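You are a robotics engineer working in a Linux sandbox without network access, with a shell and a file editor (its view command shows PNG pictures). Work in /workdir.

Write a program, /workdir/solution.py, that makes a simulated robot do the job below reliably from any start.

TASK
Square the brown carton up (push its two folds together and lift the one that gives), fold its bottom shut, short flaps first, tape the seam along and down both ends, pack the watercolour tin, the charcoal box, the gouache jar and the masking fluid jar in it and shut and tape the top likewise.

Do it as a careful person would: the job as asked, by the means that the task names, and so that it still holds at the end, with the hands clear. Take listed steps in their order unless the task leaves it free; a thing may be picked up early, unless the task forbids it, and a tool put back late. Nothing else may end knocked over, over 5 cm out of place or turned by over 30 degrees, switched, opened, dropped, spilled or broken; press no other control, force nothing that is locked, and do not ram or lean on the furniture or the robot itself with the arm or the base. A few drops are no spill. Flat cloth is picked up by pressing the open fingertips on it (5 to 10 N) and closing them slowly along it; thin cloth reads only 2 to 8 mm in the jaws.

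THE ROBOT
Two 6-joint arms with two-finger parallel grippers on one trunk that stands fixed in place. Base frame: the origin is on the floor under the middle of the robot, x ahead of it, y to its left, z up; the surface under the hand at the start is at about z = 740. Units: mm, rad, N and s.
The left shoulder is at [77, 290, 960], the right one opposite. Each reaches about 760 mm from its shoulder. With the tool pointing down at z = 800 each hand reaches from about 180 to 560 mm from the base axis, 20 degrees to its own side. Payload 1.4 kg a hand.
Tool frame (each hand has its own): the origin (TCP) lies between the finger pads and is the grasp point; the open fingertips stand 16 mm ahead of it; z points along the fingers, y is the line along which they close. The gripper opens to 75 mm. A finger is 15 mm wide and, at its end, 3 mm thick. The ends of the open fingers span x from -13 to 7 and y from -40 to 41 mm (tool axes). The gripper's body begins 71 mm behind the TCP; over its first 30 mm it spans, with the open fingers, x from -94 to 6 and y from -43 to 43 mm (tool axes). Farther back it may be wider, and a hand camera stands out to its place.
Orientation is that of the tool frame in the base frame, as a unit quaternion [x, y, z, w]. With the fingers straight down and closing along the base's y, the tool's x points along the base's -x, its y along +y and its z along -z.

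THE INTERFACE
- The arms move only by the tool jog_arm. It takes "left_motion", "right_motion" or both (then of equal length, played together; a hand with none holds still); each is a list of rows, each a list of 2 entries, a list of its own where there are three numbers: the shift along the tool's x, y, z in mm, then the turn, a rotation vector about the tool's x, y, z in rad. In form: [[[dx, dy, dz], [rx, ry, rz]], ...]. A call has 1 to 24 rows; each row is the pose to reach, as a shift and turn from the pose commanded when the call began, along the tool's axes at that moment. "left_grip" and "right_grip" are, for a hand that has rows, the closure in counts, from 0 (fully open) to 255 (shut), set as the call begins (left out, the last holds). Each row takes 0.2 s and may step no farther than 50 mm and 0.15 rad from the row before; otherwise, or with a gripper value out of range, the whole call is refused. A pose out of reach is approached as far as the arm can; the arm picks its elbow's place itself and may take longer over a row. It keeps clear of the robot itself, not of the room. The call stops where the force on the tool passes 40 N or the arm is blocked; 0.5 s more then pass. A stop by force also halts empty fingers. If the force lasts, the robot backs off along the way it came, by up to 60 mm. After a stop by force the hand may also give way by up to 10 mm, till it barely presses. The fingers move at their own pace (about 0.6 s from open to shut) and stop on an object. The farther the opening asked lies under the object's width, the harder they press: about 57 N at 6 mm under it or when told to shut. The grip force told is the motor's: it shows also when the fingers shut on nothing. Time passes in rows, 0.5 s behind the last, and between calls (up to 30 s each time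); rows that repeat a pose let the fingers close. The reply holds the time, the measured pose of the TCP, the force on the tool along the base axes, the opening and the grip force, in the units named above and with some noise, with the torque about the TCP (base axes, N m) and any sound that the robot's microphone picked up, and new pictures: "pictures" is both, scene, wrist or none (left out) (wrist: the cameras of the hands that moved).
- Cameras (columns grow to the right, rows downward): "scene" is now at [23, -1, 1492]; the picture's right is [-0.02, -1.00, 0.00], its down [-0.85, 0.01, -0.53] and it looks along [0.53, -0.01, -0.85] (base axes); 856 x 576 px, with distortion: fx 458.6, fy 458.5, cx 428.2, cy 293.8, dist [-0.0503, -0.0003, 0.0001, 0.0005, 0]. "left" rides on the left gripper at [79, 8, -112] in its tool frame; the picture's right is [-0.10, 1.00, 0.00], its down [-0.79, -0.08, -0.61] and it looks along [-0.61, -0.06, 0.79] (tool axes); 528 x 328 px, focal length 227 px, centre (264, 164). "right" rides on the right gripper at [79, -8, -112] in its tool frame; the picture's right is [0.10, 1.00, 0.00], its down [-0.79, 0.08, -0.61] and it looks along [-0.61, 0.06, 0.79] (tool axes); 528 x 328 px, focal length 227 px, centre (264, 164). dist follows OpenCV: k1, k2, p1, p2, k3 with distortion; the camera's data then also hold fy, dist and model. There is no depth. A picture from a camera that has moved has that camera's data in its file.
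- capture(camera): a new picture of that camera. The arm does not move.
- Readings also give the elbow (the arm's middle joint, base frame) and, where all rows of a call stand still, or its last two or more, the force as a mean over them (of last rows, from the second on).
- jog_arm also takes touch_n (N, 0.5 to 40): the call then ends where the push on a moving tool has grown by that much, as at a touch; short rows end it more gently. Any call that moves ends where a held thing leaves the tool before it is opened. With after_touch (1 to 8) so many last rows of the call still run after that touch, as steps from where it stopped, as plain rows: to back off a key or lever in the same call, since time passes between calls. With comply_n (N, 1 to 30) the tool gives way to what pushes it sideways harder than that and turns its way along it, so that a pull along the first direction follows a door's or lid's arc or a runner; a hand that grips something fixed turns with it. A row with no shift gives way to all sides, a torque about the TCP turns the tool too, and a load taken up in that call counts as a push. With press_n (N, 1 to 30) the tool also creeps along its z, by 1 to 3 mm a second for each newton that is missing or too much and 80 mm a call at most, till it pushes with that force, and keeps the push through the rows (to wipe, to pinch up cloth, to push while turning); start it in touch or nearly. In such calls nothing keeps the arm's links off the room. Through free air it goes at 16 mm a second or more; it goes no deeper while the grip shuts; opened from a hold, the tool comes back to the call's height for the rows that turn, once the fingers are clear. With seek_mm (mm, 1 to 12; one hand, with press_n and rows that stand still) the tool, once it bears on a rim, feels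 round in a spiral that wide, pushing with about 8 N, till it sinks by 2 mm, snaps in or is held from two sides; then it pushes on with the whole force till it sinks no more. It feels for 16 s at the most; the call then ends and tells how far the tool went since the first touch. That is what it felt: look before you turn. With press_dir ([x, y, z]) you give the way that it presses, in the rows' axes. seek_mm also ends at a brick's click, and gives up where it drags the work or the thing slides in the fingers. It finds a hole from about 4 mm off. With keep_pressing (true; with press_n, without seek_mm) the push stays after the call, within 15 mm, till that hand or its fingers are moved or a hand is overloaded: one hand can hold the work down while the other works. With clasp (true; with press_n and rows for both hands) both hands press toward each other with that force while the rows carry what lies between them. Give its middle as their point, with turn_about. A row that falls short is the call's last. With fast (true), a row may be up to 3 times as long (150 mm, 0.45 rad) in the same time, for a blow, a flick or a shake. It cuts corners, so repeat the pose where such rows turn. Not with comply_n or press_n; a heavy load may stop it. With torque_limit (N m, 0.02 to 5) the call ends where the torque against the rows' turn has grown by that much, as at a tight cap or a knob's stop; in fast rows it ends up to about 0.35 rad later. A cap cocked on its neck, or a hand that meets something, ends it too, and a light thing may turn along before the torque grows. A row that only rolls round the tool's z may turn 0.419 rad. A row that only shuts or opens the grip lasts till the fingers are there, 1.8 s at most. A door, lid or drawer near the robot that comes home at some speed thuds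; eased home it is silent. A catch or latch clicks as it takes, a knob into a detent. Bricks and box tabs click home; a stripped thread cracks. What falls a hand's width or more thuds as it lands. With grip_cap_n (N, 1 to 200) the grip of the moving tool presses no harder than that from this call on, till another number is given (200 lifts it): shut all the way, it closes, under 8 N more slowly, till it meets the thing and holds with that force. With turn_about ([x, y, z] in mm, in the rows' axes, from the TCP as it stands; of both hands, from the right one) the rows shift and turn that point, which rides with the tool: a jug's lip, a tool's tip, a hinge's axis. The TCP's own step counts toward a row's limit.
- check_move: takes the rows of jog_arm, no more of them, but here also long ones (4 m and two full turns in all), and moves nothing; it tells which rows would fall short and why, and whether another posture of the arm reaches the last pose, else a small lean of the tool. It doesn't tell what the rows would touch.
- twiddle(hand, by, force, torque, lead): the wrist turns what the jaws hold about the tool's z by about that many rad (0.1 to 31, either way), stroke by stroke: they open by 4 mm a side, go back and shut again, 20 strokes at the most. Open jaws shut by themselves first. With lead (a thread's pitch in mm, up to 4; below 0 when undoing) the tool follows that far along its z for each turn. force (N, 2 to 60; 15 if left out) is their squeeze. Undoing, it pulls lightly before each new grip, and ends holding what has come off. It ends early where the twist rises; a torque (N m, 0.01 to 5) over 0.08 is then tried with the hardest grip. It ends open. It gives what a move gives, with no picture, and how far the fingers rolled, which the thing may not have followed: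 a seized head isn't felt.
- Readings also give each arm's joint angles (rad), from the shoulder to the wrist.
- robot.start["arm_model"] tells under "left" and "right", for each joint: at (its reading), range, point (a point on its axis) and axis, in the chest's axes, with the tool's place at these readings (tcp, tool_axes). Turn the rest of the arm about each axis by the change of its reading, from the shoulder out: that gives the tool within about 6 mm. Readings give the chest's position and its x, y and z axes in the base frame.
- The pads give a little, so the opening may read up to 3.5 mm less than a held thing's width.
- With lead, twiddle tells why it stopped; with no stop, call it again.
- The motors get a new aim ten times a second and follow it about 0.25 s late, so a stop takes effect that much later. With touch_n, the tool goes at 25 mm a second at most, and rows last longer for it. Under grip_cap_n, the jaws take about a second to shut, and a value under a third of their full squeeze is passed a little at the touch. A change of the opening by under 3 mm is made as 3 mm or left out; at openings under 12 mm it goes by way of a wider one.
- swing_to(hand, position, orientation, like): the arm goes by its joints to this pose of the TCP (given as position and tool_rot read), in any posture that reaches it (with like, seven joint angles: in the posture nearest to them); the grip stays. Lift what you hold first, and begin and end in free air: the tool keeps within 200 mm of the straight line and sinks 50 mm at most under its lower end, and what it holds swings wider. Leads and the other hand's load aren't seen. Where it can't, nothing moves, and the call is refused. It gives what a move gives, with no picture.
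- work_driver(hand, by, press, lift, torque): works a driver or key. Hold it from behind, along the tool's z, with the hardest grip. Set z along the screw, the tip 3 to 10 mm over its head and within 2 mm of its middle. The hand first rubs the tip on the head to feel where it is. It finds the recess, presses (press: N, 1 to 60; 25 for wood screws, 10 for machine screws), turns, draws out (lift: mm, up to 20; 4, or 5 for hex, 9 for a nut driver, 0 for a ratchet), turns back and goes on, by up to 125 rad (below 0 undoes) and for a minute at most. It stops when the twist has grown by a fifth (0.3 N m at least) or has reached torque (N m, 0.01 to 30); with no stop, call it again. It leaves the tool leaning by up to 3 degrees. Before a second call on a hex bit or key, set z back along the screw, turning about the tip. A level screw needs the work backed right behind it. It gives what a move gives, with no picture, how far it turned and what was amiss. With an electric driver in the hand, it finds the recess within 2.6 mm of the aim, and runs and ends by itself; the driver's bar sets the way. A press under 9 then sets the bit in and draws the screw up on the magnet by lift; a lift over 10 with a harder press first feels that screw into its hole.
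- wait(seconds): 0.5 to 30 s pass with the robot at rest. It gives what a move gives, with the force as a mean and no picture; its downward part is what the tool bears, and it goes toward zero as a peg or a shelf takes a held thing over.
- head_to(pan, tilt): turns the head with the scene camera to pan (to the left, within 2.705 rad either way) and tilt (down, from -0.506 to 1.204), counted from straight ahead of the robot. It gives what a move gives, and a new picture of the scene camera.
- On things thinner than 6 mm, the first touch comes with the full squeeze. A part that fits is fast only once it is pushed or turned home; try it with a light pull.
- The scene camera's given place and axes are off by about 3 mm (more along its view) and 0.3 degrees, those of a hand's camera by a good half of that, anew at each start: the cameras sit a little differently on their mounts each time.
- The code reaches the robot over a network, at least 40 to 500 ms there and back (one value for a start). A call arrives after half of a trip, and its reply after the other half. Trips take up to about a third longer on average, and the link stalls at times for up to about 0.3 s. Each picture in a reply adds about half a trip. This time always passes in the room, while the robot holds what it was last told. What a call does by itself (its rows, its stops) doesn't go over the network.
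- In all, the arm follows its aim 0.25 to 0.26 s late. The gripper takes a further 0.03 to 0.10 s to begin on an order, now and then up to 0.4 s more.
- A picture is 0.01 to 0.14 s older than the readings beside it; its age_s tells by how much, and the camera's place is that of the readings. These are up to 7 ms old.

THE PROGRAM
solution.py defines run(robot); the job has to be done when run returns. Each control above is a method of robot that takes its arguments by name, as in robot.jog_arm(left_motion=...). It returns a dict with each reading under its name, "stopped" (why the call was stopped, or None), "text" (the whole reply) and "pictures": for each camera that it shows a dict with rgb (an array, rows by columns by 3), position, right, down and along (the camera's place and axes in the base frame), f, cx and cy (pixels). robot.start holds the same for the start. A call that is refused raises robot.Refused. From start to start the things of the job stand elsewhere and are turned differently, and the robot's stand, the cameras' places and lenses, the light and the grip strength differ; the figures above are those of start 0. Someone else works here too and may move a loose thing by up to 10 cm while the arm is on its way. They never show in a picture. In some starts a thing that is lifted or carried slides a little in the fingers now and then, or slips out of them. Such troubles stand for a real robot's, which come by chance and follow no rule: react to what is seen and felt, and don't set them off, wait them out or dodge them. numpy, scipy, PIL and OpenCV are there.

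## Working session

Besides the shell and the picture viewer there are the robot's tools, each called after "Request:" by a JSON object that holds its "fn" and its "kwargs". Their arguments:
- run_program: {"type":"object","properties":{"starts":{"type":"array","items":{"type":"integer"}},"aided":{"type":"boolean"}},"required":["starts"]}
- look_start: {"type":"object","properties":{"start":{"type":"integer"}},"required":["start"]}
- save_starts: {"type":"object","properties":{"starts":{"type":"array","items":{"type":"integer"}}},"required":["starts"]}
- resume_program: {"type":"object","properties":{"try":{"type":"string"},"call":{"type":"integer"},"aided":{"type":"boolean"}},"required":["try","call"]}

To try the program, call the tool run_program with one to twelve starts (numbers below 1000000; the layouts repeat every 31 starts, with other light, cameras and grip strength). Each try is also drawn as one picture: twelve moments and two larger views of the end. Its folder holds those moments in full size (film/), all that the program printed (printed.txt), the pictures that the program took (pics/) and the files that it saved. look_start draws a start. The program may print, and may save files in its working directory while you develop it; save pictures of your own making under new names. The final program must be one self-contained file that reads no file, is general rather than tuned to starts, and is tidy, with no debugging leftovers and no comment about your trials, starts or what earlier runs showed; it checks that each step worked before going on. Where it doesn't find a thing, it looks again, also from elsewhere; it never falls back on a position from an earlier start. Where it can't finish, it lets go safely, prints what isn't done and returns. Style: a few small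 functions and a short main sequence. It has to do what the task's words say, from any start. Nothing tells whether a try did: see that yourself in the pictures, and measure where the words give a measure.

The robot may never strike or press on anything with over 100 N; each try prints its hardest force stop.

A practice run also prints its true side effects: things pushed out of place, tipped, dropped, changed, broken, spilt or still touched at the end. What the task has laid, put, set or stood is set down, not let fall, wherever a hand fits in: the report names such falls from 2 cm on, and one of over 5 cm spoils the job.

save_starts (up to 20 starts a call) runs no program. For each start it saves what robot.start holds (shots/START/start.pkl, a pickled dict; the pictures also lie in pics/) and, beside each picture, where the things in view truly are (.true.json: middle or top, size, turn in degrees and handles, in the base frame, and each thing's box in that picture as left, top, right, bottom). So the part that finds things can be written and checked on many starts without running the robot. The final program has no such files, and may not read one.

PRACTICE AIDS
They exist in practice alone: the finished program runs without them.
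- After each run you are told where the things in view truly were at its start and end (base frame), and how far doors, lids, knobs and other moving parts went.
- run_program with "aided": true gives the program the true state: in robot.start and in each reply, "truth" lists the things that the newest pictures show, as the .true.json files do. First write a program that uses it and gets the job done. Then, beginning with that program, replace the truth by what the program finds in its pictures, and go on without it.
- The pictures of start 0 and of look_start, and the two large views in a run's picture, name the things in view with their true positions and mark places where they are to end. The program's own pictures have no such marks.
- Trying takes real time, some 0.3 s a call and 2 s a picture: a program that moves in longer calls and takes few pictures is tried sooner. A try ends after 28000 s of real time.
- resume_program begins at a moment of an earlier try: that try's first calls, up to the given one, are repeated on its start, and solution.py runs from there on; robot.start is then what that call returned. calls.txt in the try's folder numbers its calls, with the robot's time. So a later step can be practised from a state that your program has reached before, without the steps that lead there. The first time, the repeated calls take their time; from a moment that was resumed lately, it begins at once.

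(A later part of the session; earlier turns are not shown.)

```bash
cd /workdir; ls; ls dev; ls runs | tail -5
```

```text
dev
pics
runs
shots
solution.py
start0
a.png
b.sh
cal.py
cal2.py
col.py
dry.py
e1.py
e10.py
e11.py
e12.py
e13.py
e14.py
e15.py
e16.py
e17.py
e18.py
e19.py
e2.py
e20.py
e21.py
e22.py
e23.py
e24.py
e25.py
e26.py
e27.py
e28.py
e29.py
e3.py
e30.py
e31.py
e32.py
e33.py
e34.py
e35.py
e36.py
e4.py
e5.py
e6.py
e7.py
e8.py
e9.py
g0.py
geo.py
k0.py
lib0.py
lib1.py
ov.py
s1.py
s10.py
s11.py
s12.py
s13.py
s14.py
s15.py
s2.py
s3.py
s4.py
s5.py
s6.py
s7.py
s8.py
s9.py
sheet.py
t1.py
t2.py
t3.py
t4.py
tab.py
ut.py
x.py
058_start1
059_start1
060_start1
061_start1
062_start1
```

```bash
cd /workdir/dev; cat lib0.py lib1.py
```

```text
import numpy as np
import cv2
from scipy.spatial.transform import Rotation

TABLE = 740.0
UP = np.array([0.0, 0.0, 1.0])
LIMITS = np.array([[-2.583, 3.019], [-1.535, 2.059], [0.035, 3.054], [-1.535, 1.535], [0.035, 3.106], [-2.059, 2.059]])


def unit(v):
    v = np.asarray(v, float)
    return v / np.linalg.norm(v)


def rot(axis, angle):
    return Rotation.from_rotvec(unit(axis) * angle).as_matrix()


def rotvec(R):
    return Rotation.from_matrix(R).as_rotvec()


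def pose(p=(0, 0, 0), R=None):
    T = np.eye(4)
    T[:3, 3] = p
    if R is not None:
        T[:3, :3] = R
    return T


def axes(z, x=None, y=None):
    """Rotation with the given z axis and its x (or y) axis as near as can be to the given one."""
    z = unit(z)
    x = np.cross(y, z) if x is None else np.asarray(x, float)
    x = unit(x - z * (x @ z))
    return np.column_stack([x, np.cross(z, x), z])


def at(T, p):
    return np.asarray(p, float) @ T[:3, :3].T + T[:3, 3]


def inv(T):
    return pose(-T[:3, :3].T @ T[:3, 3], T[:3, :3].T)


def blend(A, B, s):
    R = A[:3, :3] @ Rotation.from_rotvec(s * rotvec(A[:3, :3].T @ B[:3, :3])).as_matrix()
    return pose(A[:3, 3] + s * (B[:3, 3] - A[:3, 3]), R)


def Rx(a):
    c, s = np.cos(a), np.sin(a)
    return np.array([[1, 0, 0], [0, c, -s], [0, s, c]])


def Ry(a):
    c, s = np.cos(a), np.sin(a)
    return np.array([[c, 0, s], [0, 1, 0], [-s, 0, c]])


def Rz(a):
    c, s = np.cos(a), np.sin(a)
    return np.array([[c, -s, 0], [s, c, 0], [0, 0, 1]])


TOOL0 = np.array([[0.0, 0, 1], [0, 1, 0], [-1, 0, 0]])


def chain(side, q):
    """Shoulder, elbow, wrist pitch and wrist yaw points, and the tool's pose. side: +1 left, -1 right."""
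    R = Rz(-side * q[0])
    p0 = np.array([60, 300 * side, 960.0]) + R @ [20, 0, 0]
    p1 = p0 + R @ Ry(q[1]) @ [0, 0, 264]
    p2 = p1 + R @ Ry(q[1] + q[2] - np.pi / 2) @ [245, 0, 60]
    R = R @ Ry(q[1] + q[2] - np.pi / 2 + q[3])
    p3 = p2 + R @ [74, 0, 0]
    R = R @ Rz(side * (q[4] - np.pi / 2)) @ Rx(-side * q[5]) @ TOOL0
    return np.array([p0, p1, p2, p3]), pose(p3 + R @ [44, 0, 166.3], R)


def fk(side, q):
    return chain(side, q)[1]


def ik(side, T):
    """Joint angles for a tool pose (limits not applied), or None if it is too far."""
    w = at(T, [-44, 0, -166.3]) - [60, 300 * side, 960]
    yaw = np.arctan2(w[1], w[0])
    M = Rz(-yaw) @ T[:3, :3] @ TOOL0.T
    side_turn = np.arcsin(np.clip(M[1, 0], -1, 1))
    pitch = np.arctan2(-M[2, 0], M[0, 0])
    N = (Ry(pitch) @ Rz(side_turn)).T @ M
    roll = np.arctan2(N[2, 1], N[1, 1])
    r, h = np.hypot(w[0], w[1]) - 20 - 74 * np.cos(pitch), w[2] + 74 * np.sin(pitch)
    fore = np.hypot(245, 60)
    c = (r * r + h * h - 264 ** 2 - fore ** 2) / (2 * 264 * fore)
    if abs(c) > 1:
        return None
    bend = np.arccos(c)
    q1 = np.arctan2(r, h) - np.arctan2(fore * np.sin(bend), 264 + fore * c)
    q2 = bend + np.arctan2(60, 245)
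    return np.array([-side * yaw, q1, q2, pitch - q1 - q2 + np.pi / 2, np.pi / 2 + side * side_turn, -side * roll])


def slack(side, T):
    """How far (rad) the pose keeps from the nearest joint limit; below 0 it is out of reach."""
    q = ik(side, T)
    if q is None:
        return -1.0
    return min((q - LIMITS[:, 0]).min(), (LIMITS[:, 1] - q).min(), q[2] - 0.3)

import pickle, os
np.set_printoptions(precision=1, suppress=True, linewidth=200)
SIDE = {'left': 1, 'right': -1}
CAM = {'left': pose([79, 7.6, -111.8], np.array([[-.098, .995, 0], [-.787, -.078, -.612], [-.609, -.06, .791]]).T),
       'right': pose([79, -7.6, -111.8], np.array([[.098, .995, 0], [-.787, .078, -.612], [-.609, .06, .791]]).T)}
DOWN = axes([0, 0, -1], [-1, 0, 0])
STIFF = np.array([80, 80, 80, 10, 10, 10.0])
RUB = np.array([5, 20, 14, 11, 9, 10]) * 1e-3
CAL1 = {'left': ([17, -5, 15, 15, 26, 2], [13, 1, 0]), 'right': ([11, 18, -16, 14, 29, 46], [4, -1, 0])}


def jacobian(side, q):
    T = fk(side, q)
    cols = []
    for d in np.eye(6) * 1e-5:
        U = fk(side, q + d)
        cols.append(np.r_[(U[:3, 3] - T[:3, 3]) / 1000, rotvec(U[:3, :3] @ T[:3, :3].T)] / 1e-5)
    return np.array(cols).T


class Arm:
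    def __init__(s, h):
        s.h, s.side = h, SIDE[h]
        s.off, s.shift = np.array(CAL1[h][0]) * 1e-3, np.array(CAL1[h][1], float)
        s.sense, s.bias, s.load = np.zeros(6), np.zeros(6), None

    def true(s, q):
        return pose(s.shift) @ fk(s.side, q + s.off)

    def solve(s, T):
        U = pose(-s.shift) @ T
        if slack(s.side, U) < 0:
            raise RuntimeError(f'{s.h} out of reach {T[:3,3]} {ik(s.side,U)}')
        return ik(s.side, U) - s.off

    def sag(s, q):
        W = np.zeros(6)
        R = fk(s.side, q)[:3, :3]
        for l in (s.load, getattr(s, 'push', None)):
            if l is not None:
                W += np.r_[l[0], np.cross(R @ l[1] / 1000, l[0])]
        return jacobian(s.side, q).T @ W / STIFF if W.any() else 0

    def aim(s, T):
        q = s.solve(T)
        s.sense = np.clip(s.sense + (q - s.want) / 0.003, -1, 1)
        s.bias = s.bias * np.exp(-np.abs(q - s.want) / 0.15)
        s.want, s.goal = q, T
        return fk(s.side, np.clip(q + s.bias + RUB * s.sense + s.sag(q), LIMITS[:, 0] + .004, LIMITS[:, 1] - .004))


class Rig:
    def __init__(s, robot):
        s.robot = robot
        s.r = robot.start
        s.log = []
        s.arm = {h: Arm(h) for h in SIDE}
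        s.n = 0
        s.things, s.mem, s.states = {}, {}, {}
        s.note(s.r)
        for h in SIDE:
            s.sync(h)

    def note(s, r):
        s.things.update(s.truth(r))

    def q(s, h):
        return np.delete(s.r[h + '_joint angles'], 2)

    def read(s, h):
        return pose(s.r[h + '_position'], Rotation.from_quat(s.r[h + '_tool_rot']).as_matrix())

    def pose(s, h):
        return s.goal(h) if os.environ.get('DRY') and hasattr(s.arm[h],'goal') else s.arm[h].true(s.q(h))

    def goal(s, h):
        return s.arm[h].goal

    def sync(s, h):
        a = s.arm[h]
        a.cmd, a.want, a.goal, a.sense, a.bias = s.read(h), s.q(h), s.pose(h), np.zeros(6), np.zeros(6)

    def call(s, name, **kw):
        r = getattr(s.robot, name)(**kw)
        s.r = {**s.r, **r} if name == 'capture' else r
        s.n += 1
        s.note(r)
        s.log.append((name, kw, {k: v for k, v in s.r.items() if k != 'pictures'}, {h: s.arm[h].cmd.copy() for h in SIDE}))
        s.states[s.n] = pickle.dumps(dict(n=s.n, things=s.things, mem=s.mem, arms={h: dict(vars(a)) for h, a in s.arm.items()}))
        return s.r

    def save(s):
        pickle.dump(s.log, open('log.pkl', 'wb'))
        pickle.dump(s.states, open('states.pkl', 'wb'))

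    def restore(s, st):
        s.n, s.things, s.mem = st['n'], st['things'], st['mem']
        for h in SIDE:
            vars(s.arm[h]).update(st['arms'][h])

    def swing(s, h, T):
        a = s.arm[h]
        a.cmd = T = a.aim(T)
        return s.call('swing_to', hand=h, position=T[:3, 3].tolist(), orientation=Rotation.from_matrix(T[:3, :3]).as_quat().tolist())

    def send(s, rows, **kw):
        """rows: commanded poses for each hand."""
        for h in rows:
            rows[h] = [s.arm[h].cmd] + rows[h]
        out = {h: [] for h in rows}
        for i in range(len(rows[h]) - 1):
            k = max(max(np.linalg.norm(w[i + 1][:3, 3] - w[i][:3, 3]) / 49, np.linalg.norm(rotvec(w[i][:3, :3].T @ w[i + 1][:3, :3])) / 0.148) for w in rows.values())
            k = max(1, int(np.ceil(k)))
            for h, w in rows.items():
                out[h] += [blend(w[i], w[i + 1], j / k) for j in range(1, k + 1)]
        total = len(out[h])
        pics = kw.pop('pictures', None)
        for a in range(0, total, 24):
            args = dict(kw)
            if pics and a + 24 >= total:
                args['pictures'] = pics
            for h in rows:
                rel = [inv(s.arm[h].cmd) @ T for T in out[h][a:a + 24]]
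                args[h + '_motion'] = [[T[:3, 3].tolist(), rotvec(T[:3, :3]).tolist()] for T in rel]
                s.arm[h].cmd = out[h][a:a + 24][-1]
            s.call('jog_arm', **args)
            for k in s.r:
                if 'out of reach' in k or 'short' in k:
                    raise RuntimeError(f'SHORT {s.n} {k} {s.r[k]}')
            if s.r['stopped']:
                print('STOPPED', s.n, s.r['stopped'])
                for h in rows:
                    s.sync(h)
                s.states[s.n] = pickle.dumps(dict(n=s.n, things=s.things, mem=s.mem, arms={h: dict(vars(a)) for h, a in s.arm.items()}))
                break
        return s.r

    def move(s, left=None, right=None, step=25, turn=0.09, hold=1, settle=0, **kw):
        way = {h: [s.goal(h)] + (list(p) if isinstance(p, list) else [p]) for h, p in (('left', left), ('right', right)) if p is not None}
        n = max(len(w) for w in way.values())
        for w in way.values():
            w += [w[-1]] * (n - len(w))
        rows = {h: [] for h in way}
        for i in range(n - 1):
            k = max(max(np.linalg.norm(w[i + 1][:3, 3] - w[i][:3, 3]) / step, np.linalg.norm(rotvec(w[i][:3, :3].T @ w[i + 1][:3, :3])) / turn) for w in way.values())
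            k = max(1, int(np.ceil(k - 1e-6)))
            for h, w in way.items():
                rows[h] += [s.arm[h].aim(blend(w[i], w[i + 1], j / k)) for j in range(1, k + 1)]
        for h in way:
            rows[h] += [rows[h][-1]] * hold
        pics = kw.pop('pictures', None) if settle or kw.get('pictures') is None else None
        s.send(rows, **kw)
        for i in range(settle):
            s.settle(way, **({'pictures': pics} if pics and i == settle - 1 else {}))
        return s.r

    def travel(s, left=None, right=None, **kw):
        way = {}
        for h, p in (('left', left), ('right', right)):
            if p is not None:
                a = s.arm[h]
                qs = [a.want] + [a.solve(T) for T in (p if isinstance(p, list) else [p])]
                way[h] = [a.true(u + (v - u) * t) for u, v in zip(qs, qs[1:]) for t in np.linspace(0, 1, 9)[1:]]
        return s.move(**way, **{'step': 48, 'turn': .145, **kw})

    def settle(s, hands, **kw):
        rows = {}
        for h in hands:
            a = s.arm[h]
            e = (a.want - s.q(h)) * (not os.environ.get('DRY'))
            big = np.abs(e) > np.array([2, 2, 2, 4, 4, 6]) * 1e-3
            a.sense = np.where(big, np.sign(e), a.sense)
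            a.bias = a.bias + e * big
            rows[h] = [a.aim(a.goal)] * 2
        s.send(rows, **kw)

    def grip(s, h, width, **kw):
        return s.move(**{h: s.goal(h), h + '_grip': int(round(255 * (1 - width / 75)))}, hold=3, **kw)

    def show(s, tag='', hands=SIDE):
        o = f'{tag} #{s.n}'
        for h in hands:
            T, G = s.pose(h), s.goal(h)
            I = lambda v: ','.join('%d' % round(x) for x in v)
            o += f" | {h[0]} p {I(T[:3,3])} off {I(T[:3,3]-G[:3,3])} deg {I(np.degrees(rotvec(T[:3,:3]@G[:3,:3].T)))} F {I(s.r[h+'_contact_force'])} w {s.r[h+'_width']}"
        print(o)

    def truth(s, r=None):
        return {t['name'].replace('brown carton ', ''): t for t in (r or s.r).get('truth', [])}

    def angles(s):
        print('   ', ' '.join(''.join(w[0] if w != 'bottom' else '_' for w in k.split())+':%d'%t['now'] for k, t in sorted(s.truth().items()) if 'now' in t), s.truth().get('inside',{}).get('top'), s.truth().get('inside',{}).get('yaw'))


def tip(p, R):
    return pose(p - 16 * R[:, 2], R)


def D(x):
    return np.radians(x)


def run(robot):
    g = Rig(robot)
    if STATE:
        import base64
        g.restore(pickle.loads(base64.b64decode(STATE)))
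    try:
        main(g)
    except RuntimeError as e:
        import traceback
        print('ERR', e, [open('/workdir/solution.py').read().split('\n')[f.lineno-1].strip()[:110] for f in traceback.extract_tb(e.__traceback__)[1:3]] if os.path.exists('/workdir/solution.py') else '')
    finally:
        g.save()
```

```bash
cd /workdir/dev; cat g0.py; cat b.sh; cat dry.py
```

```text
ROL=np.array([141.5,-50.5,0])
def hold_at(gam,flip,gx):
    g=D(gam)
    return pose([gx,-17,-4],axes([np.sin(g),0,-np.cos(g)],x=[1 if flip else -1,0,0]))
def gunpose(p,t,th):
    n=-UP; th=D(th)
    gx=np.cos(th)*n+np.sin(th)*t; gy=np.sin(th)*n-np.cos(th)*t
    R=np.column_stack([gx,gy,np.cross(gx,gy)])
    return pose(p-R@ROL,R)
def up(T,d): return pose([0,0,d])@T
def gun(g):
    t=g.things['red tape gun']; print('   gun',t); return pose(t['centre'],Rz(D(t['yaw'])))
def look(p,eye,side):
    z=unit(np.array(p,float)-eye); x=unit(np.cross(z,UP))
    Ts=[pose(eye,np.column_stack([x,np.cross(z,x),z])@Rz(D(r)))@inv(CAM[side]) for r in (180,135,225,90,270)]
    return next((T for T in Ts if slack(SIDE[side],T)>.15),Ts[0])
X,Y=np.eye(3)[:2]
def claspers(C,d,gap=0,toe=23,off=(0,0)):
    # C: frame with y along the carton's long axis; d: pitch of the hands
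    out={}
    for h,side in SIDE.items():
        dv=np.array([np.cos(D(d)),0,-np.sin(D(d))]); e=np.cross(dv,Y)
        R=axes(-side*np.cos(D(toe))*Y+np.sin(D(toe))*dv,x=-dv)
        out[h]=C@pose(off[0]*dv+off[1]*e+side*(101+gap)*Y-R@[7,0,16],R)
    return out
def squeeze(g,F,C):
    for h,side in SIDE.items(): g.arm[h].push=(-side*F*C[:3,1],np.array([7,0,16.]))
def parts(g):
    T=g.truth()
    print('    ',' '.join(''.join(w[0] if w != 'bottom' else '_' for w in k.split())+':%d'%t['now']+('(%d,%d,%d)'%tuple(t['centre']) if 'wall' in k else '') for k, t in sorted(T.items()) if 'now' in t), 'front',[T.get('brown carton',{}).get(k) for k in ('centre','yaw','tilt')])

def cl(C,a,gap=0,off=(0,20),d0=(20,27),toe=25):
    out={}
    for (h,side),d in zip(SIDE.items(),d0):
        dv=np.array([np.cos(D(d)),0,-np.sin(D(d))])
        R=axes(-side*np.cos(D(toe))*Y+np.sin(D(toe))*dv,x=-dv)
        out[h]=C@pose(R=Ry(D(a)))@pose([off[0],side*(102+gap),off[1]]-R@[7,0,16],R)
    return out

def flaps(g):
    T=g.truth()
    print('    ',' '.join(''.join(w[0] if w != 'bottom' else '_' for w in k.split())+':%d'%t['now'] for k, t in sorted(T.items()) if 'now' in t and (abs(t['now'])>3 or 'bottom' in k) and k not in ('back wall','right wall')), [T.get('inside',{}).get(k) for k in ('top','yaw')],T.get('brown carton',{}).get('tilt'),[g.r[k] for k in g.r if 'sound' in k or 'hear' in k])
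def lean(fw,lf,x=None,y=None):
    z=unit([np.tan(D(fw)),np.tan(D(lf)),-1])
    return axes(z,y=y) if y is not None else axes(z,x=-X if x is None else x)
def aimz(az,pit,x):
    return axes([np.cos(D(pit))*np.cos(D(az)),np.cos(D(pit))*np.sin(D(az)),-np.sin(D(pit))],x=x)
def fetch(g):
    g.things.setdefault('red tape gun',dict(centre=[504,-489,769],yaw=9))
    G=gun(g); H=hold_at(0,0,-72)
    g.move(right=[pose([380,-400,950],DOWN),up(G@H,100)],step=45,turn=.14,right_grip=0)
    g.move(right=up(G@H,40),settle=1); g.move(right=G@H,settle=1,step=15)
    g.grip('right',0)
    g.arm['right'].load=(3*UP,at(inv(H),[20,0,0]))
    G2=pose([450,-420,769],Rz(D(70)))
    g.move(right=[up(G@H,40),up(G2@H,40),up(G2@H,3)],step=15)
    g.arm['right'].load=None
    g.move(right=G2@H,step=15); g.grip('right',75)
    g.things['red tape gun']=dict(centre=[450,-420,769],yaw=70); g.move(right=up(G2@H,70),pictures='both'); G=gun(g)
    H=hold_at(15,1,-48)
    mid=pose([400,-480,880],Rz(D(-20))@DOWN)
    g.move(right=[mid,up(G@H,70)],step=45,turn=.14)
    g.move(right=up(G@H,40),settle=1); g.move(right=G@H,settle=1,step=15)
    g.grip('right',0,pictures='both'); G=gun(g)
    g.mem['H']=H=inv(G)@g.pose('right'); print(H)
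    g.arm['right'].load=(3*UP,at(inv(H),[20,0,0]))
    g.move(right=up(G@H,150),pictures='scene',hold=3); g.show('lift',['right']); gun(g)
class Tape:
    def __init__(s,g,K): s.g,s.K,s.H,s.t=g,K,g.mem['H'],K[:3,1]
    def P(s,y,z,th,x=0): return gunpose(at(s.K,[x,y,z]),s.t,th)@s.H
    def st(s,tag):
        g=s.g; G=inv(s.K)@g.pose('right')@inv(s.H); print(tag,g.n,'roller',at(G,ROL).round(),'th %d'%np.degrees(np.arctan2(G[1,0],-G[2,0])),'F',g.r['right_contact_force'],'FL',g.r['left_contact_force'],end=''); flaps(g)
    def push(s,y,z): s.g.arm['right'].push=(y*s.t+z*UP,at(inv(s.H),ROL))
def park(g):
    H=g.mem['H']; G2=pose([450,-420,769],Rz(D(70)))
    g.move(right=[up(G2@H,150),up(G2@H,20)],step=35,turn=.12); g.move(right=up(G2@H,2),step=8)
    g.arm['right'].load=None; g.arm['right'].push=None
    g.move(right=G2@H,step=15); g.grip('right',75)
    g.move(right=g.goal('right')@pose([0,0,-80]),pictures='both'); gun(g)
def pivots(K,r,gap=0,toe=25,d=50,z=0):
    out={}
    dv=np.array([np.cos(D(d)),0,-np.sin(D(d))])
    for h,side in SIDE.items():
        R=axes(-side*np.cos(D(toe))*Y+np.sin(D(toe))*dv,x=-np.cross(dv,Y))@Rz(D(-side*r))
        out[h]=K@pose([0,side*(103+gap),z]-R@[-3,0,16],R)
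    return out
def hook(K,gap=0,toe=30,d=90,z=0,r=0,w=75):
    out={}
    dv=np.array([np.cos(D(d)),0,-np.sin(D(d))])
    for h,side in SIDE.items():
        R=axes(-side*np.cos(D(toe))*Y+np.sin(D(toe))*dv,x=-np.cross(dv,Y))@Rz(D(-side*r))
        out[h]=K@pose([0,side*(103+gap),z]-R@[-3,np.sign(R[:,1]@dv)*w/2,16],R)
    return out
def tips(K,gap=0,toe=50,d=80,w=12):
    out={}
    dv=np.array([np.cos(D(d)),0,-np.sin(D(d))])
    for h,side in SIDE.items():
        R=axes(-side*np.cos(D(toe))*Y+np.sin(D(toe))*dv,x=-np.cross(dv,Y))
        out[h]=K@pose([0,side*(103+gap),0]-R@[-1,-np.sign(R[:,1]@dv)*(w/2+3),14],R)
    return out
def clasp(g,K,F):
    for h,sd in SIDE.items(): g.arm[h].push=(-sd*F*K[:3,1],np.array([0,0,14.]))
def cst(g,t):
    T=g.truth(); print(t,g.n,[g.pose(h)[:3,3].round().tolist() for h in SIDE],[T.get(k,{}).get('centre') for k in ('left wall','right wall','brown carton')],T.get('brown carton',{}).get('tilt'),g.r.get('heard'))
def stroke(g,A,B,xs,zs,pz,d0=30,d1=105,F=10,toe=48):
    # A,B: frames on the table under the walls' centre before/after; xs,zs: outline about that point; pz: pivot height
    cor=np.array([[x,0,z-pz] for x in xs for z in zs]); zc=g.mem['zc']
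    def P(s,a,gap=0,lift=0):
        K=blend(A,B@pose([pz-zc,0,0]),s); h=-(cor@Ry(D(a)).T)[:,2].min()
        return tips(K@pose([0,0,h+lift]),gap,toe,d0+(d1-d0)*a/90),K
    g.travel(**P(0,0,45,70)[0],left_grip=214,right_grip=214); g.move(**P(0,0,12)[0],settle=1); g.move(**P(0,0,-1)[0],step=4)
    clasp(g,A,F); g.move(**P(0,0)[0],hold=2,pictures='scene'); cst(g,'clasp')
    for a in (0,15,30,45,60,75,90):
        T,K=P(a/90,a,0,14+a/6); clasp(g,K,F); g.move(**T,step=12,pictures='scene' if a%30==0 else None); cst(g,a)
    g.move(**P(1,90,0,-3)[0],step=8,pictures='scene'); cst(g,'down')
    clasp(g,B,0); g.move(**P(1,90,25)[0],pictures='scene'); cst(g,'off'); g.move(**P(1,90,45,70)[0])
def carry(g,A,B,z,d=48):
    A,B=up(A,z),up(B,z); P=lambda K,gap=0,lift=0: tips(up(K,lift),gap,48,d)
    g.travel(**P(A,45,70),left_grip=214,right_grip=214); g.move(**P(A,12),settle=1); g.move(**P(A,-1),step=4)
    clasp(g,A,9); g.move(**P(A),hold=2); g.move(**P(A,0,15),step=8)
    for s in (.25,.5,.75,1): K=blend(A,B,s); clasp(g,K,9); g.move(**P(K,0,15),step=15)
    g.move(**P(B,0,-2),step=8); clasp(g,B,0); g.move(**P(B,25)); g.move(**P(B,45,70),pictures='scene'); flaps(g)
def unpark(g,G):
    H=hold_at(15,1,-48)
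    g.travel(right=up(G@H,90),right_grip=0); g.move(right=up(G@H,40),settle=1); g.move(right=G@H,settle=1,step=15)
    g.grip('right',0,pictures='both'); G=gun(g)
    g.mem['H']=H=inv(G)@g.pose('right')
    g.arm['right'].load=(3*UP,at(inv(H),[20,0,0]))
    g.move(right=up(G@H,150))
def where(g,z):
    t=g.things['inside']; return pose([*t['top'][:2],z],Rz(D((t['yaw']+180)%180-90)))
def slide(g,A,B,z,sa=((48,45),(52,40)),sb=((48,45),(58,28)),F=7,lift=4):
    A,B=up(A,z),up(B,z); sa,sb=np.array(sa),np.array(sb)
    def P(s,gap=0,l=0): return {h:tips(up(blend(A,B,s),l),gap,*(sa+(sb-sa)*s)[i])[h] for i,h in enumerate(SIDE)}
    g.travel(**P(0,45,70),left_grip=214,right_grip=214); g.move(**P(0,12),settle=1); g.move(**P(0,-1),step=4)
    clasp(g,A,F); g.move(**P(0),hold=2)
    for s in np.linspace(0,1,7)[1:]: clasp(g,blend(A,B,s),F); g.move(**P(s,0,lift),step=15)
    g.move(**P(1,0,-1),step=8); clasp(g,B,0); g.move(**P(1,22),pictures='scene'); flaps(g)

#!/bin/bash
# b.sh exp.py [runnumber call]
cd /workdir; cat dev/lib0.py dev/lib1.py "$1" > solution.py
if [ -n "$2" ]; then python3 -c "
import pickle,base64,glob
d=glob.glob('runs/$2_*')[0]; print(d)
open('solution.py','a').write('STATE = %r\n'%base64.b64encode(pickle.load(open(d+'/states.pkl','rb'))[$3]).decode())"; else echo "STATE = None" >> solution.py; fi
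python3 -c "import ast;ast.parse(open('solution.py').read())"
# kinematic dry run of solution.py: dry.py START
import sys,pickle,json; sys.path.insert(0,'/workdir/dev')
from lib0 import *
class R:
    def __init__(s,n):
        s.start=pickle.load(open(f'/workdir/shots/{n}/start.pkl','rb')); T={}
        for c in ['scene','left','right']:
            for t in json.load(open(f'/workdir/shots/{n}/pics/000_{c}.true.json'))['things']: T[t['name']]=t
        T.setdefault('red tape gun',dict(name='red tape gun',centre=[504,-489,769],yaw=9)); s.start['truth']=list(T.values())
    def __getattr__(s,k): return lambda **kw: s.start
import io,contextlib,os
os.chdir('/tmp'); os.environ['DRY']='1'; G={}; exec(open('/workdir/solution.py').read(),G)
with contextlib.redirect_stdout(io.StringIO() if len(sys.argv)<3 else sys.stdout): r=R(int(sys.argv[1])); G.get('STATE') and r.start.update(truth=[]); G['run'](r)
print('dry ok')
```

```bash
cd /workdir/dev; for f in e5 e6 e7 e14 e15 e16 e17; do echo "## $f"; cat $f.py; done
```

```text
## e5

def main(g):
    for name,(tl,tr,zl,zr) in dict(V1=(16,16,3,4),V2=(35,0,3,4),V3=(55,55,3,8),V4=(16,40,3,9)).items():
        t = g.things['inside']
        yaw=np.radians(t['yaw']); a=-np.array([np.cos(yaw),np.sin(yaw),0]); b=np.array([-np.sin(yaw),np.cos(yaw),0])
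        O=np.array([*t['top'][:2],740.])+45*b
        def tilt(al,be): return axes(a*np.tan(np.radians(al))+b*np.tan(np.radians(be))-UP,y=a)
        RL,RR=tilt(-tl,0),tilt(tr,0)
        g.move(left=tip(O+110*a+80*UP,RL),right=tip(O-252*a+80*UP,RR),left_grip=255,right_grip=255)
        g.move(left=tip(O+110*a+zl*UP,RL),right=tip(O-252*a+zr*UP,RR),step=15,settle=1)
        g.move(left=tip(O+102*a+zl*UP,RL),right=tip(O-242*a+zr*UP,RR),step=5); g.show(name)
        for F in (5,10,15,20,25,30):
            g.arm['left'].push=(-F*a,np.array([0,0,14.])); g.arm['right'].push=(F*a,np.array([0,0,14.]))
            g.move(left=g.goal('left'),right=g.goal('right'),**({'pictures':'scene'} if F%10==0 else {}))
            if F%10==0:
                g.show(F); g.angles()
                if g.things['left wall']['now']>4: return
        g.move(right=pose(10*UP)@g.goal('right'),pictures='scene',step=5); g.show('lift'); g.angles()
        if g.things['left wall']['now']>4: return
        for F in (20,10,0):
            g.arm['left'].push=(-F*a,np.array([0,0,14.])); g.arm['right'].push=(F*a,np.array([0,0,14.]))
            g.move(left=g.goal('left'),right=g.goal('right'),hold=0)
        g.move(left=[tip(O+112*a+zl*UP,RL),tip(O+112*a+80*UP,RL)],right=[tip(O-262*a+zr*UP,RR),tip(O-262*a+80*UP,RR)],pictures='scene')
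## e6

def main(g):
    t = g.things['inside']
    yaw=np.radians(t['yaw']); a=-np.array([np.cos(yaw),np.sin(yaw),0]); b=np.array([-np.sin(yaw),np.cos(yaw),0])
    O=np.array([*t['top'][:2],740.])+45*b
    def tilt(al,be): return axes(a*np.tan(np.radians(al))+b*np.tan(np.radians(be))-UP,y=a)
    RR=g.goal('right')[:3,:3]; pl=at(g.goal('left'),[0,0,16])
    def push(F): 
        for h in SIDE: g.arm[h].push=(-SIDE[h]*F*a,np.array([0,0,14.]))
    B=O-100*a+3*UP
    def arc(an,r=141,o=0):
        c,s=np.cos(D(an)),np.sin(D(an)); return B+r*(-c*a+s*UP)+o*(-s*a-c*UP)
    for an,F,r,o,tl in ((14,15,141,0,16),(25,6,141,0,16),(40,3,141,0,20),(60,2,141,1,28),(80,1,138,3,35),(95,1,135,4,45),(110,1,130,4,55)):
        push(F)
        g.move(left=tip(pl,tilt(-tl,0)),right=tip(arc(an,r,o),RR),step=10,pictures='scene'); g.show(an); g.angles()
    push(0)
    g.move(right=tip(arc(70,150,20),RR),step=20,hold=3,pictures='scene'); g.angles()
    g.call('wait',seconds=5); g.call('capture',camera='scene'); g.angles()
## e7

def frame(g):
    t = g.things['brown carton']
    yaw=np.radians(t['yaw']); a=-np.array([np.cos(yaw),np.sin(yaw),0]); b=np.array([-np.sin(yaw),np.cos(yaw),0])
    return np.array([*t['centre'][:2],740.]),a,b

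def main(g):
    O,a,b=frame(g)
    P=g.pose('right')
    for d in ((10,10),(20,20),(30,35),(45,50),(60,65),(80,90)):
        g.move(right=pose(-a*d[0]+UP*d[1])@P,step=15,pictures='scene'); g.show(d); g.angles()
    g.call('wait',seconds=20); g.call('capture',camera='scene'); g.angles()
## e14

def flapgrip(F,a,p,phi=10,s=-45,lift=0):
    # F: frame at the edge the carton tips about (x along b when lying)
    B=F@pose(lift*UP,Ry(D(a)))
    hinge=at(B,[-172,s,144]); R=F[:3,:3]@Ry(D(p))
    return pose(hinge+R@[-62,0,0],R@axes([np.cos(D(phi)),np.sin(D(phi)),0],x=-Y))
def main(g):
    F=pose([411,-23,741],Rz(D(-7)))@pose([121,0,0])
    def st(a): g.show(a,['right']); parts(g)
    T=flapgrip(F,0,0); G=pose(T[:3,3],flapgrip(F,0,28)[:3,:3])
    pre=G@pose([0,0,-30])
    g.travel(left=pose([330,330,950],DOWN),right=up(g.goal('right'),20),right_grip=60)
    g.move(right=up(pre,90),step=40,turn=.14); g.move(right=pre,settle=1,pictures='both'); st('pre')
    g.move(right=G,step=15); g.grip('right',0,pictures='both'); st('grip')
    g.move(right=[flapgrip(F,a,28) for a in (10,20,30)],pictures='scene'); st(30)
    F2=pose([430-72,-90,741],Rz(0))
    for s in (.33,.67,1):
        g.move(right=flapgrip(blend(F,F2,s),30+38*s,28+52*s,lift=8),pictures='scene'); st(s)
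    g.move(right=[flapgrip(F2,a,80) for a in (68,80,90)],pictures='scene',step=12); st(90)
    g.grip('right',30); g.move(right=g.goal('right')@pose([0,0,-40],Rx(D(0))),pictures='scene'); st('off')
## e15

def main(g):
    K=pose([417,-86,908])
    def P(an,r=55,o=6,tl=25):
        c,s=np.cos(D(an)),np.sin(D(an))
        return {h:K@tip(np.array([-5,sd*(101-r*s+o*c),r*c+o*s]),lean(15,-sd*tl)) for h,sd in SIDE.items()}
    g.move(right=up(g.goal('right'),15),right_grip=255)
    a=P(0,55,25,35)
    g.move(left=pose([-40,60,25])@a['left'],right=pose([0,-30,35])@a['right'],left_grip=255,step=40,turn=.14)
    g.move(**a,settle=1,pictures='both'); g.show('near'); flaps(g)
    for an,tl in ((15,32),(30,30),(60,25),(90,25)):
        g.move(**P(an,tl=tl),step=12,pictures='scene'); g.show(an); flaps(g)
    g.move(**P(60),step=12); g.move(**P(30),step=12,pictures='scene'); flaps(g)
    for an,tl in ((60,25),(90,25),(110,22),(125,20),(140,18)):
        g.move(**P(an,tl=tl,o=2),step=12,pictures='scene'); g.show(an); flaps(g)
    g.move(**P(90),step=12); g.move(**P(40,70,20,30),step=20,pictures='scene'); flaps(g)
## e16

def main(g):
    K=pose([419,-88,908])
    def S(i,z,tl=18): return {h:K@tip(np.array([-5,sd*(101-i),z]),lean(15,-sd*tl)) for h,sd in SIDE.items()}
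    def push(F):
        for h in SIDE: g.arm[h].push=(-F*UP,np.array([0,0,14.]))
    push(4); g.move(**S(36,-45),step=10,pictures='scene'); g.show('deep'); flaps(g)
    push(7); g.move(**S(33,-50),step=10,pictures='scene'); g.show('deep'); flaps(g)
    g.call('wait',seconds=5); g.call('capture',camera='scene'); flaps(g)
    push(0); g.move(**S(45,-10),step=15); g.move(**S(50,50,25),step=15,pictures='both'); flaps(g)
    def P(an,r=55,o=6):
        c,s=np.cos(D(an)),np.sin(D(an))
        return {h:K@tip(np.array([-sd*(71-r*s+o*c),0,4+r*c+o*s]),lean(15,-sd*40,x=sd*Y)) for h,sd in SIDE.items()}
    a=P(0,55,22)
    g.move(**{h:T for h,T in S(30,95,35).items()},step=30)
    g.move(**{h:pose([0,SIDE[h]*20,38])@T for h,T in a.items()},step=40,turn=.14)
    g.move(**a,settle=1,pictures='both'); g.show('near'); flaps(g)
    for an in (15,30,45,60,75,90,100):
        g.move(**P(an),step=12,pictures='scene'); g.show(an); flaps(g)
## e17

def main(g):
    K=pose([419,-88,908])
    def P(an,r=56,o=6):
        c,s=np.cos(D(an)),np.sin(D(an))
        return {h:K@tip(np.array([-sd*(71-r*s+o*c),sd*an/12,4+r*c+o*s]),lean(20,-sd*54,x=sd*Y)) for h,sd in SIDE.items()}
    g.move(**P(0,56,22))
    F={h:np.zeros(3) for h in SIDE}
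    for an,f in ((0,0),(8,4),(18,5.5),(30,6),(42,6),(55,6),(68,6),(80,6),(90,6),(92,6)):
        for h,sd in SIDE.items():
            g.arm[h].push=(f*np.array([sd*np.cos(D(an)),0,-np.sin(D(an))])+F[h],np.array([0,0,14.]))
        g.move(**P(an),step=12,pictures='scene'); g.show(an); flaps(g)
        for h in SIDE: F[h]+=0.15*(g.goal(h)[:3,3]-g.pose(h)[:3,3])
    print(F)
```

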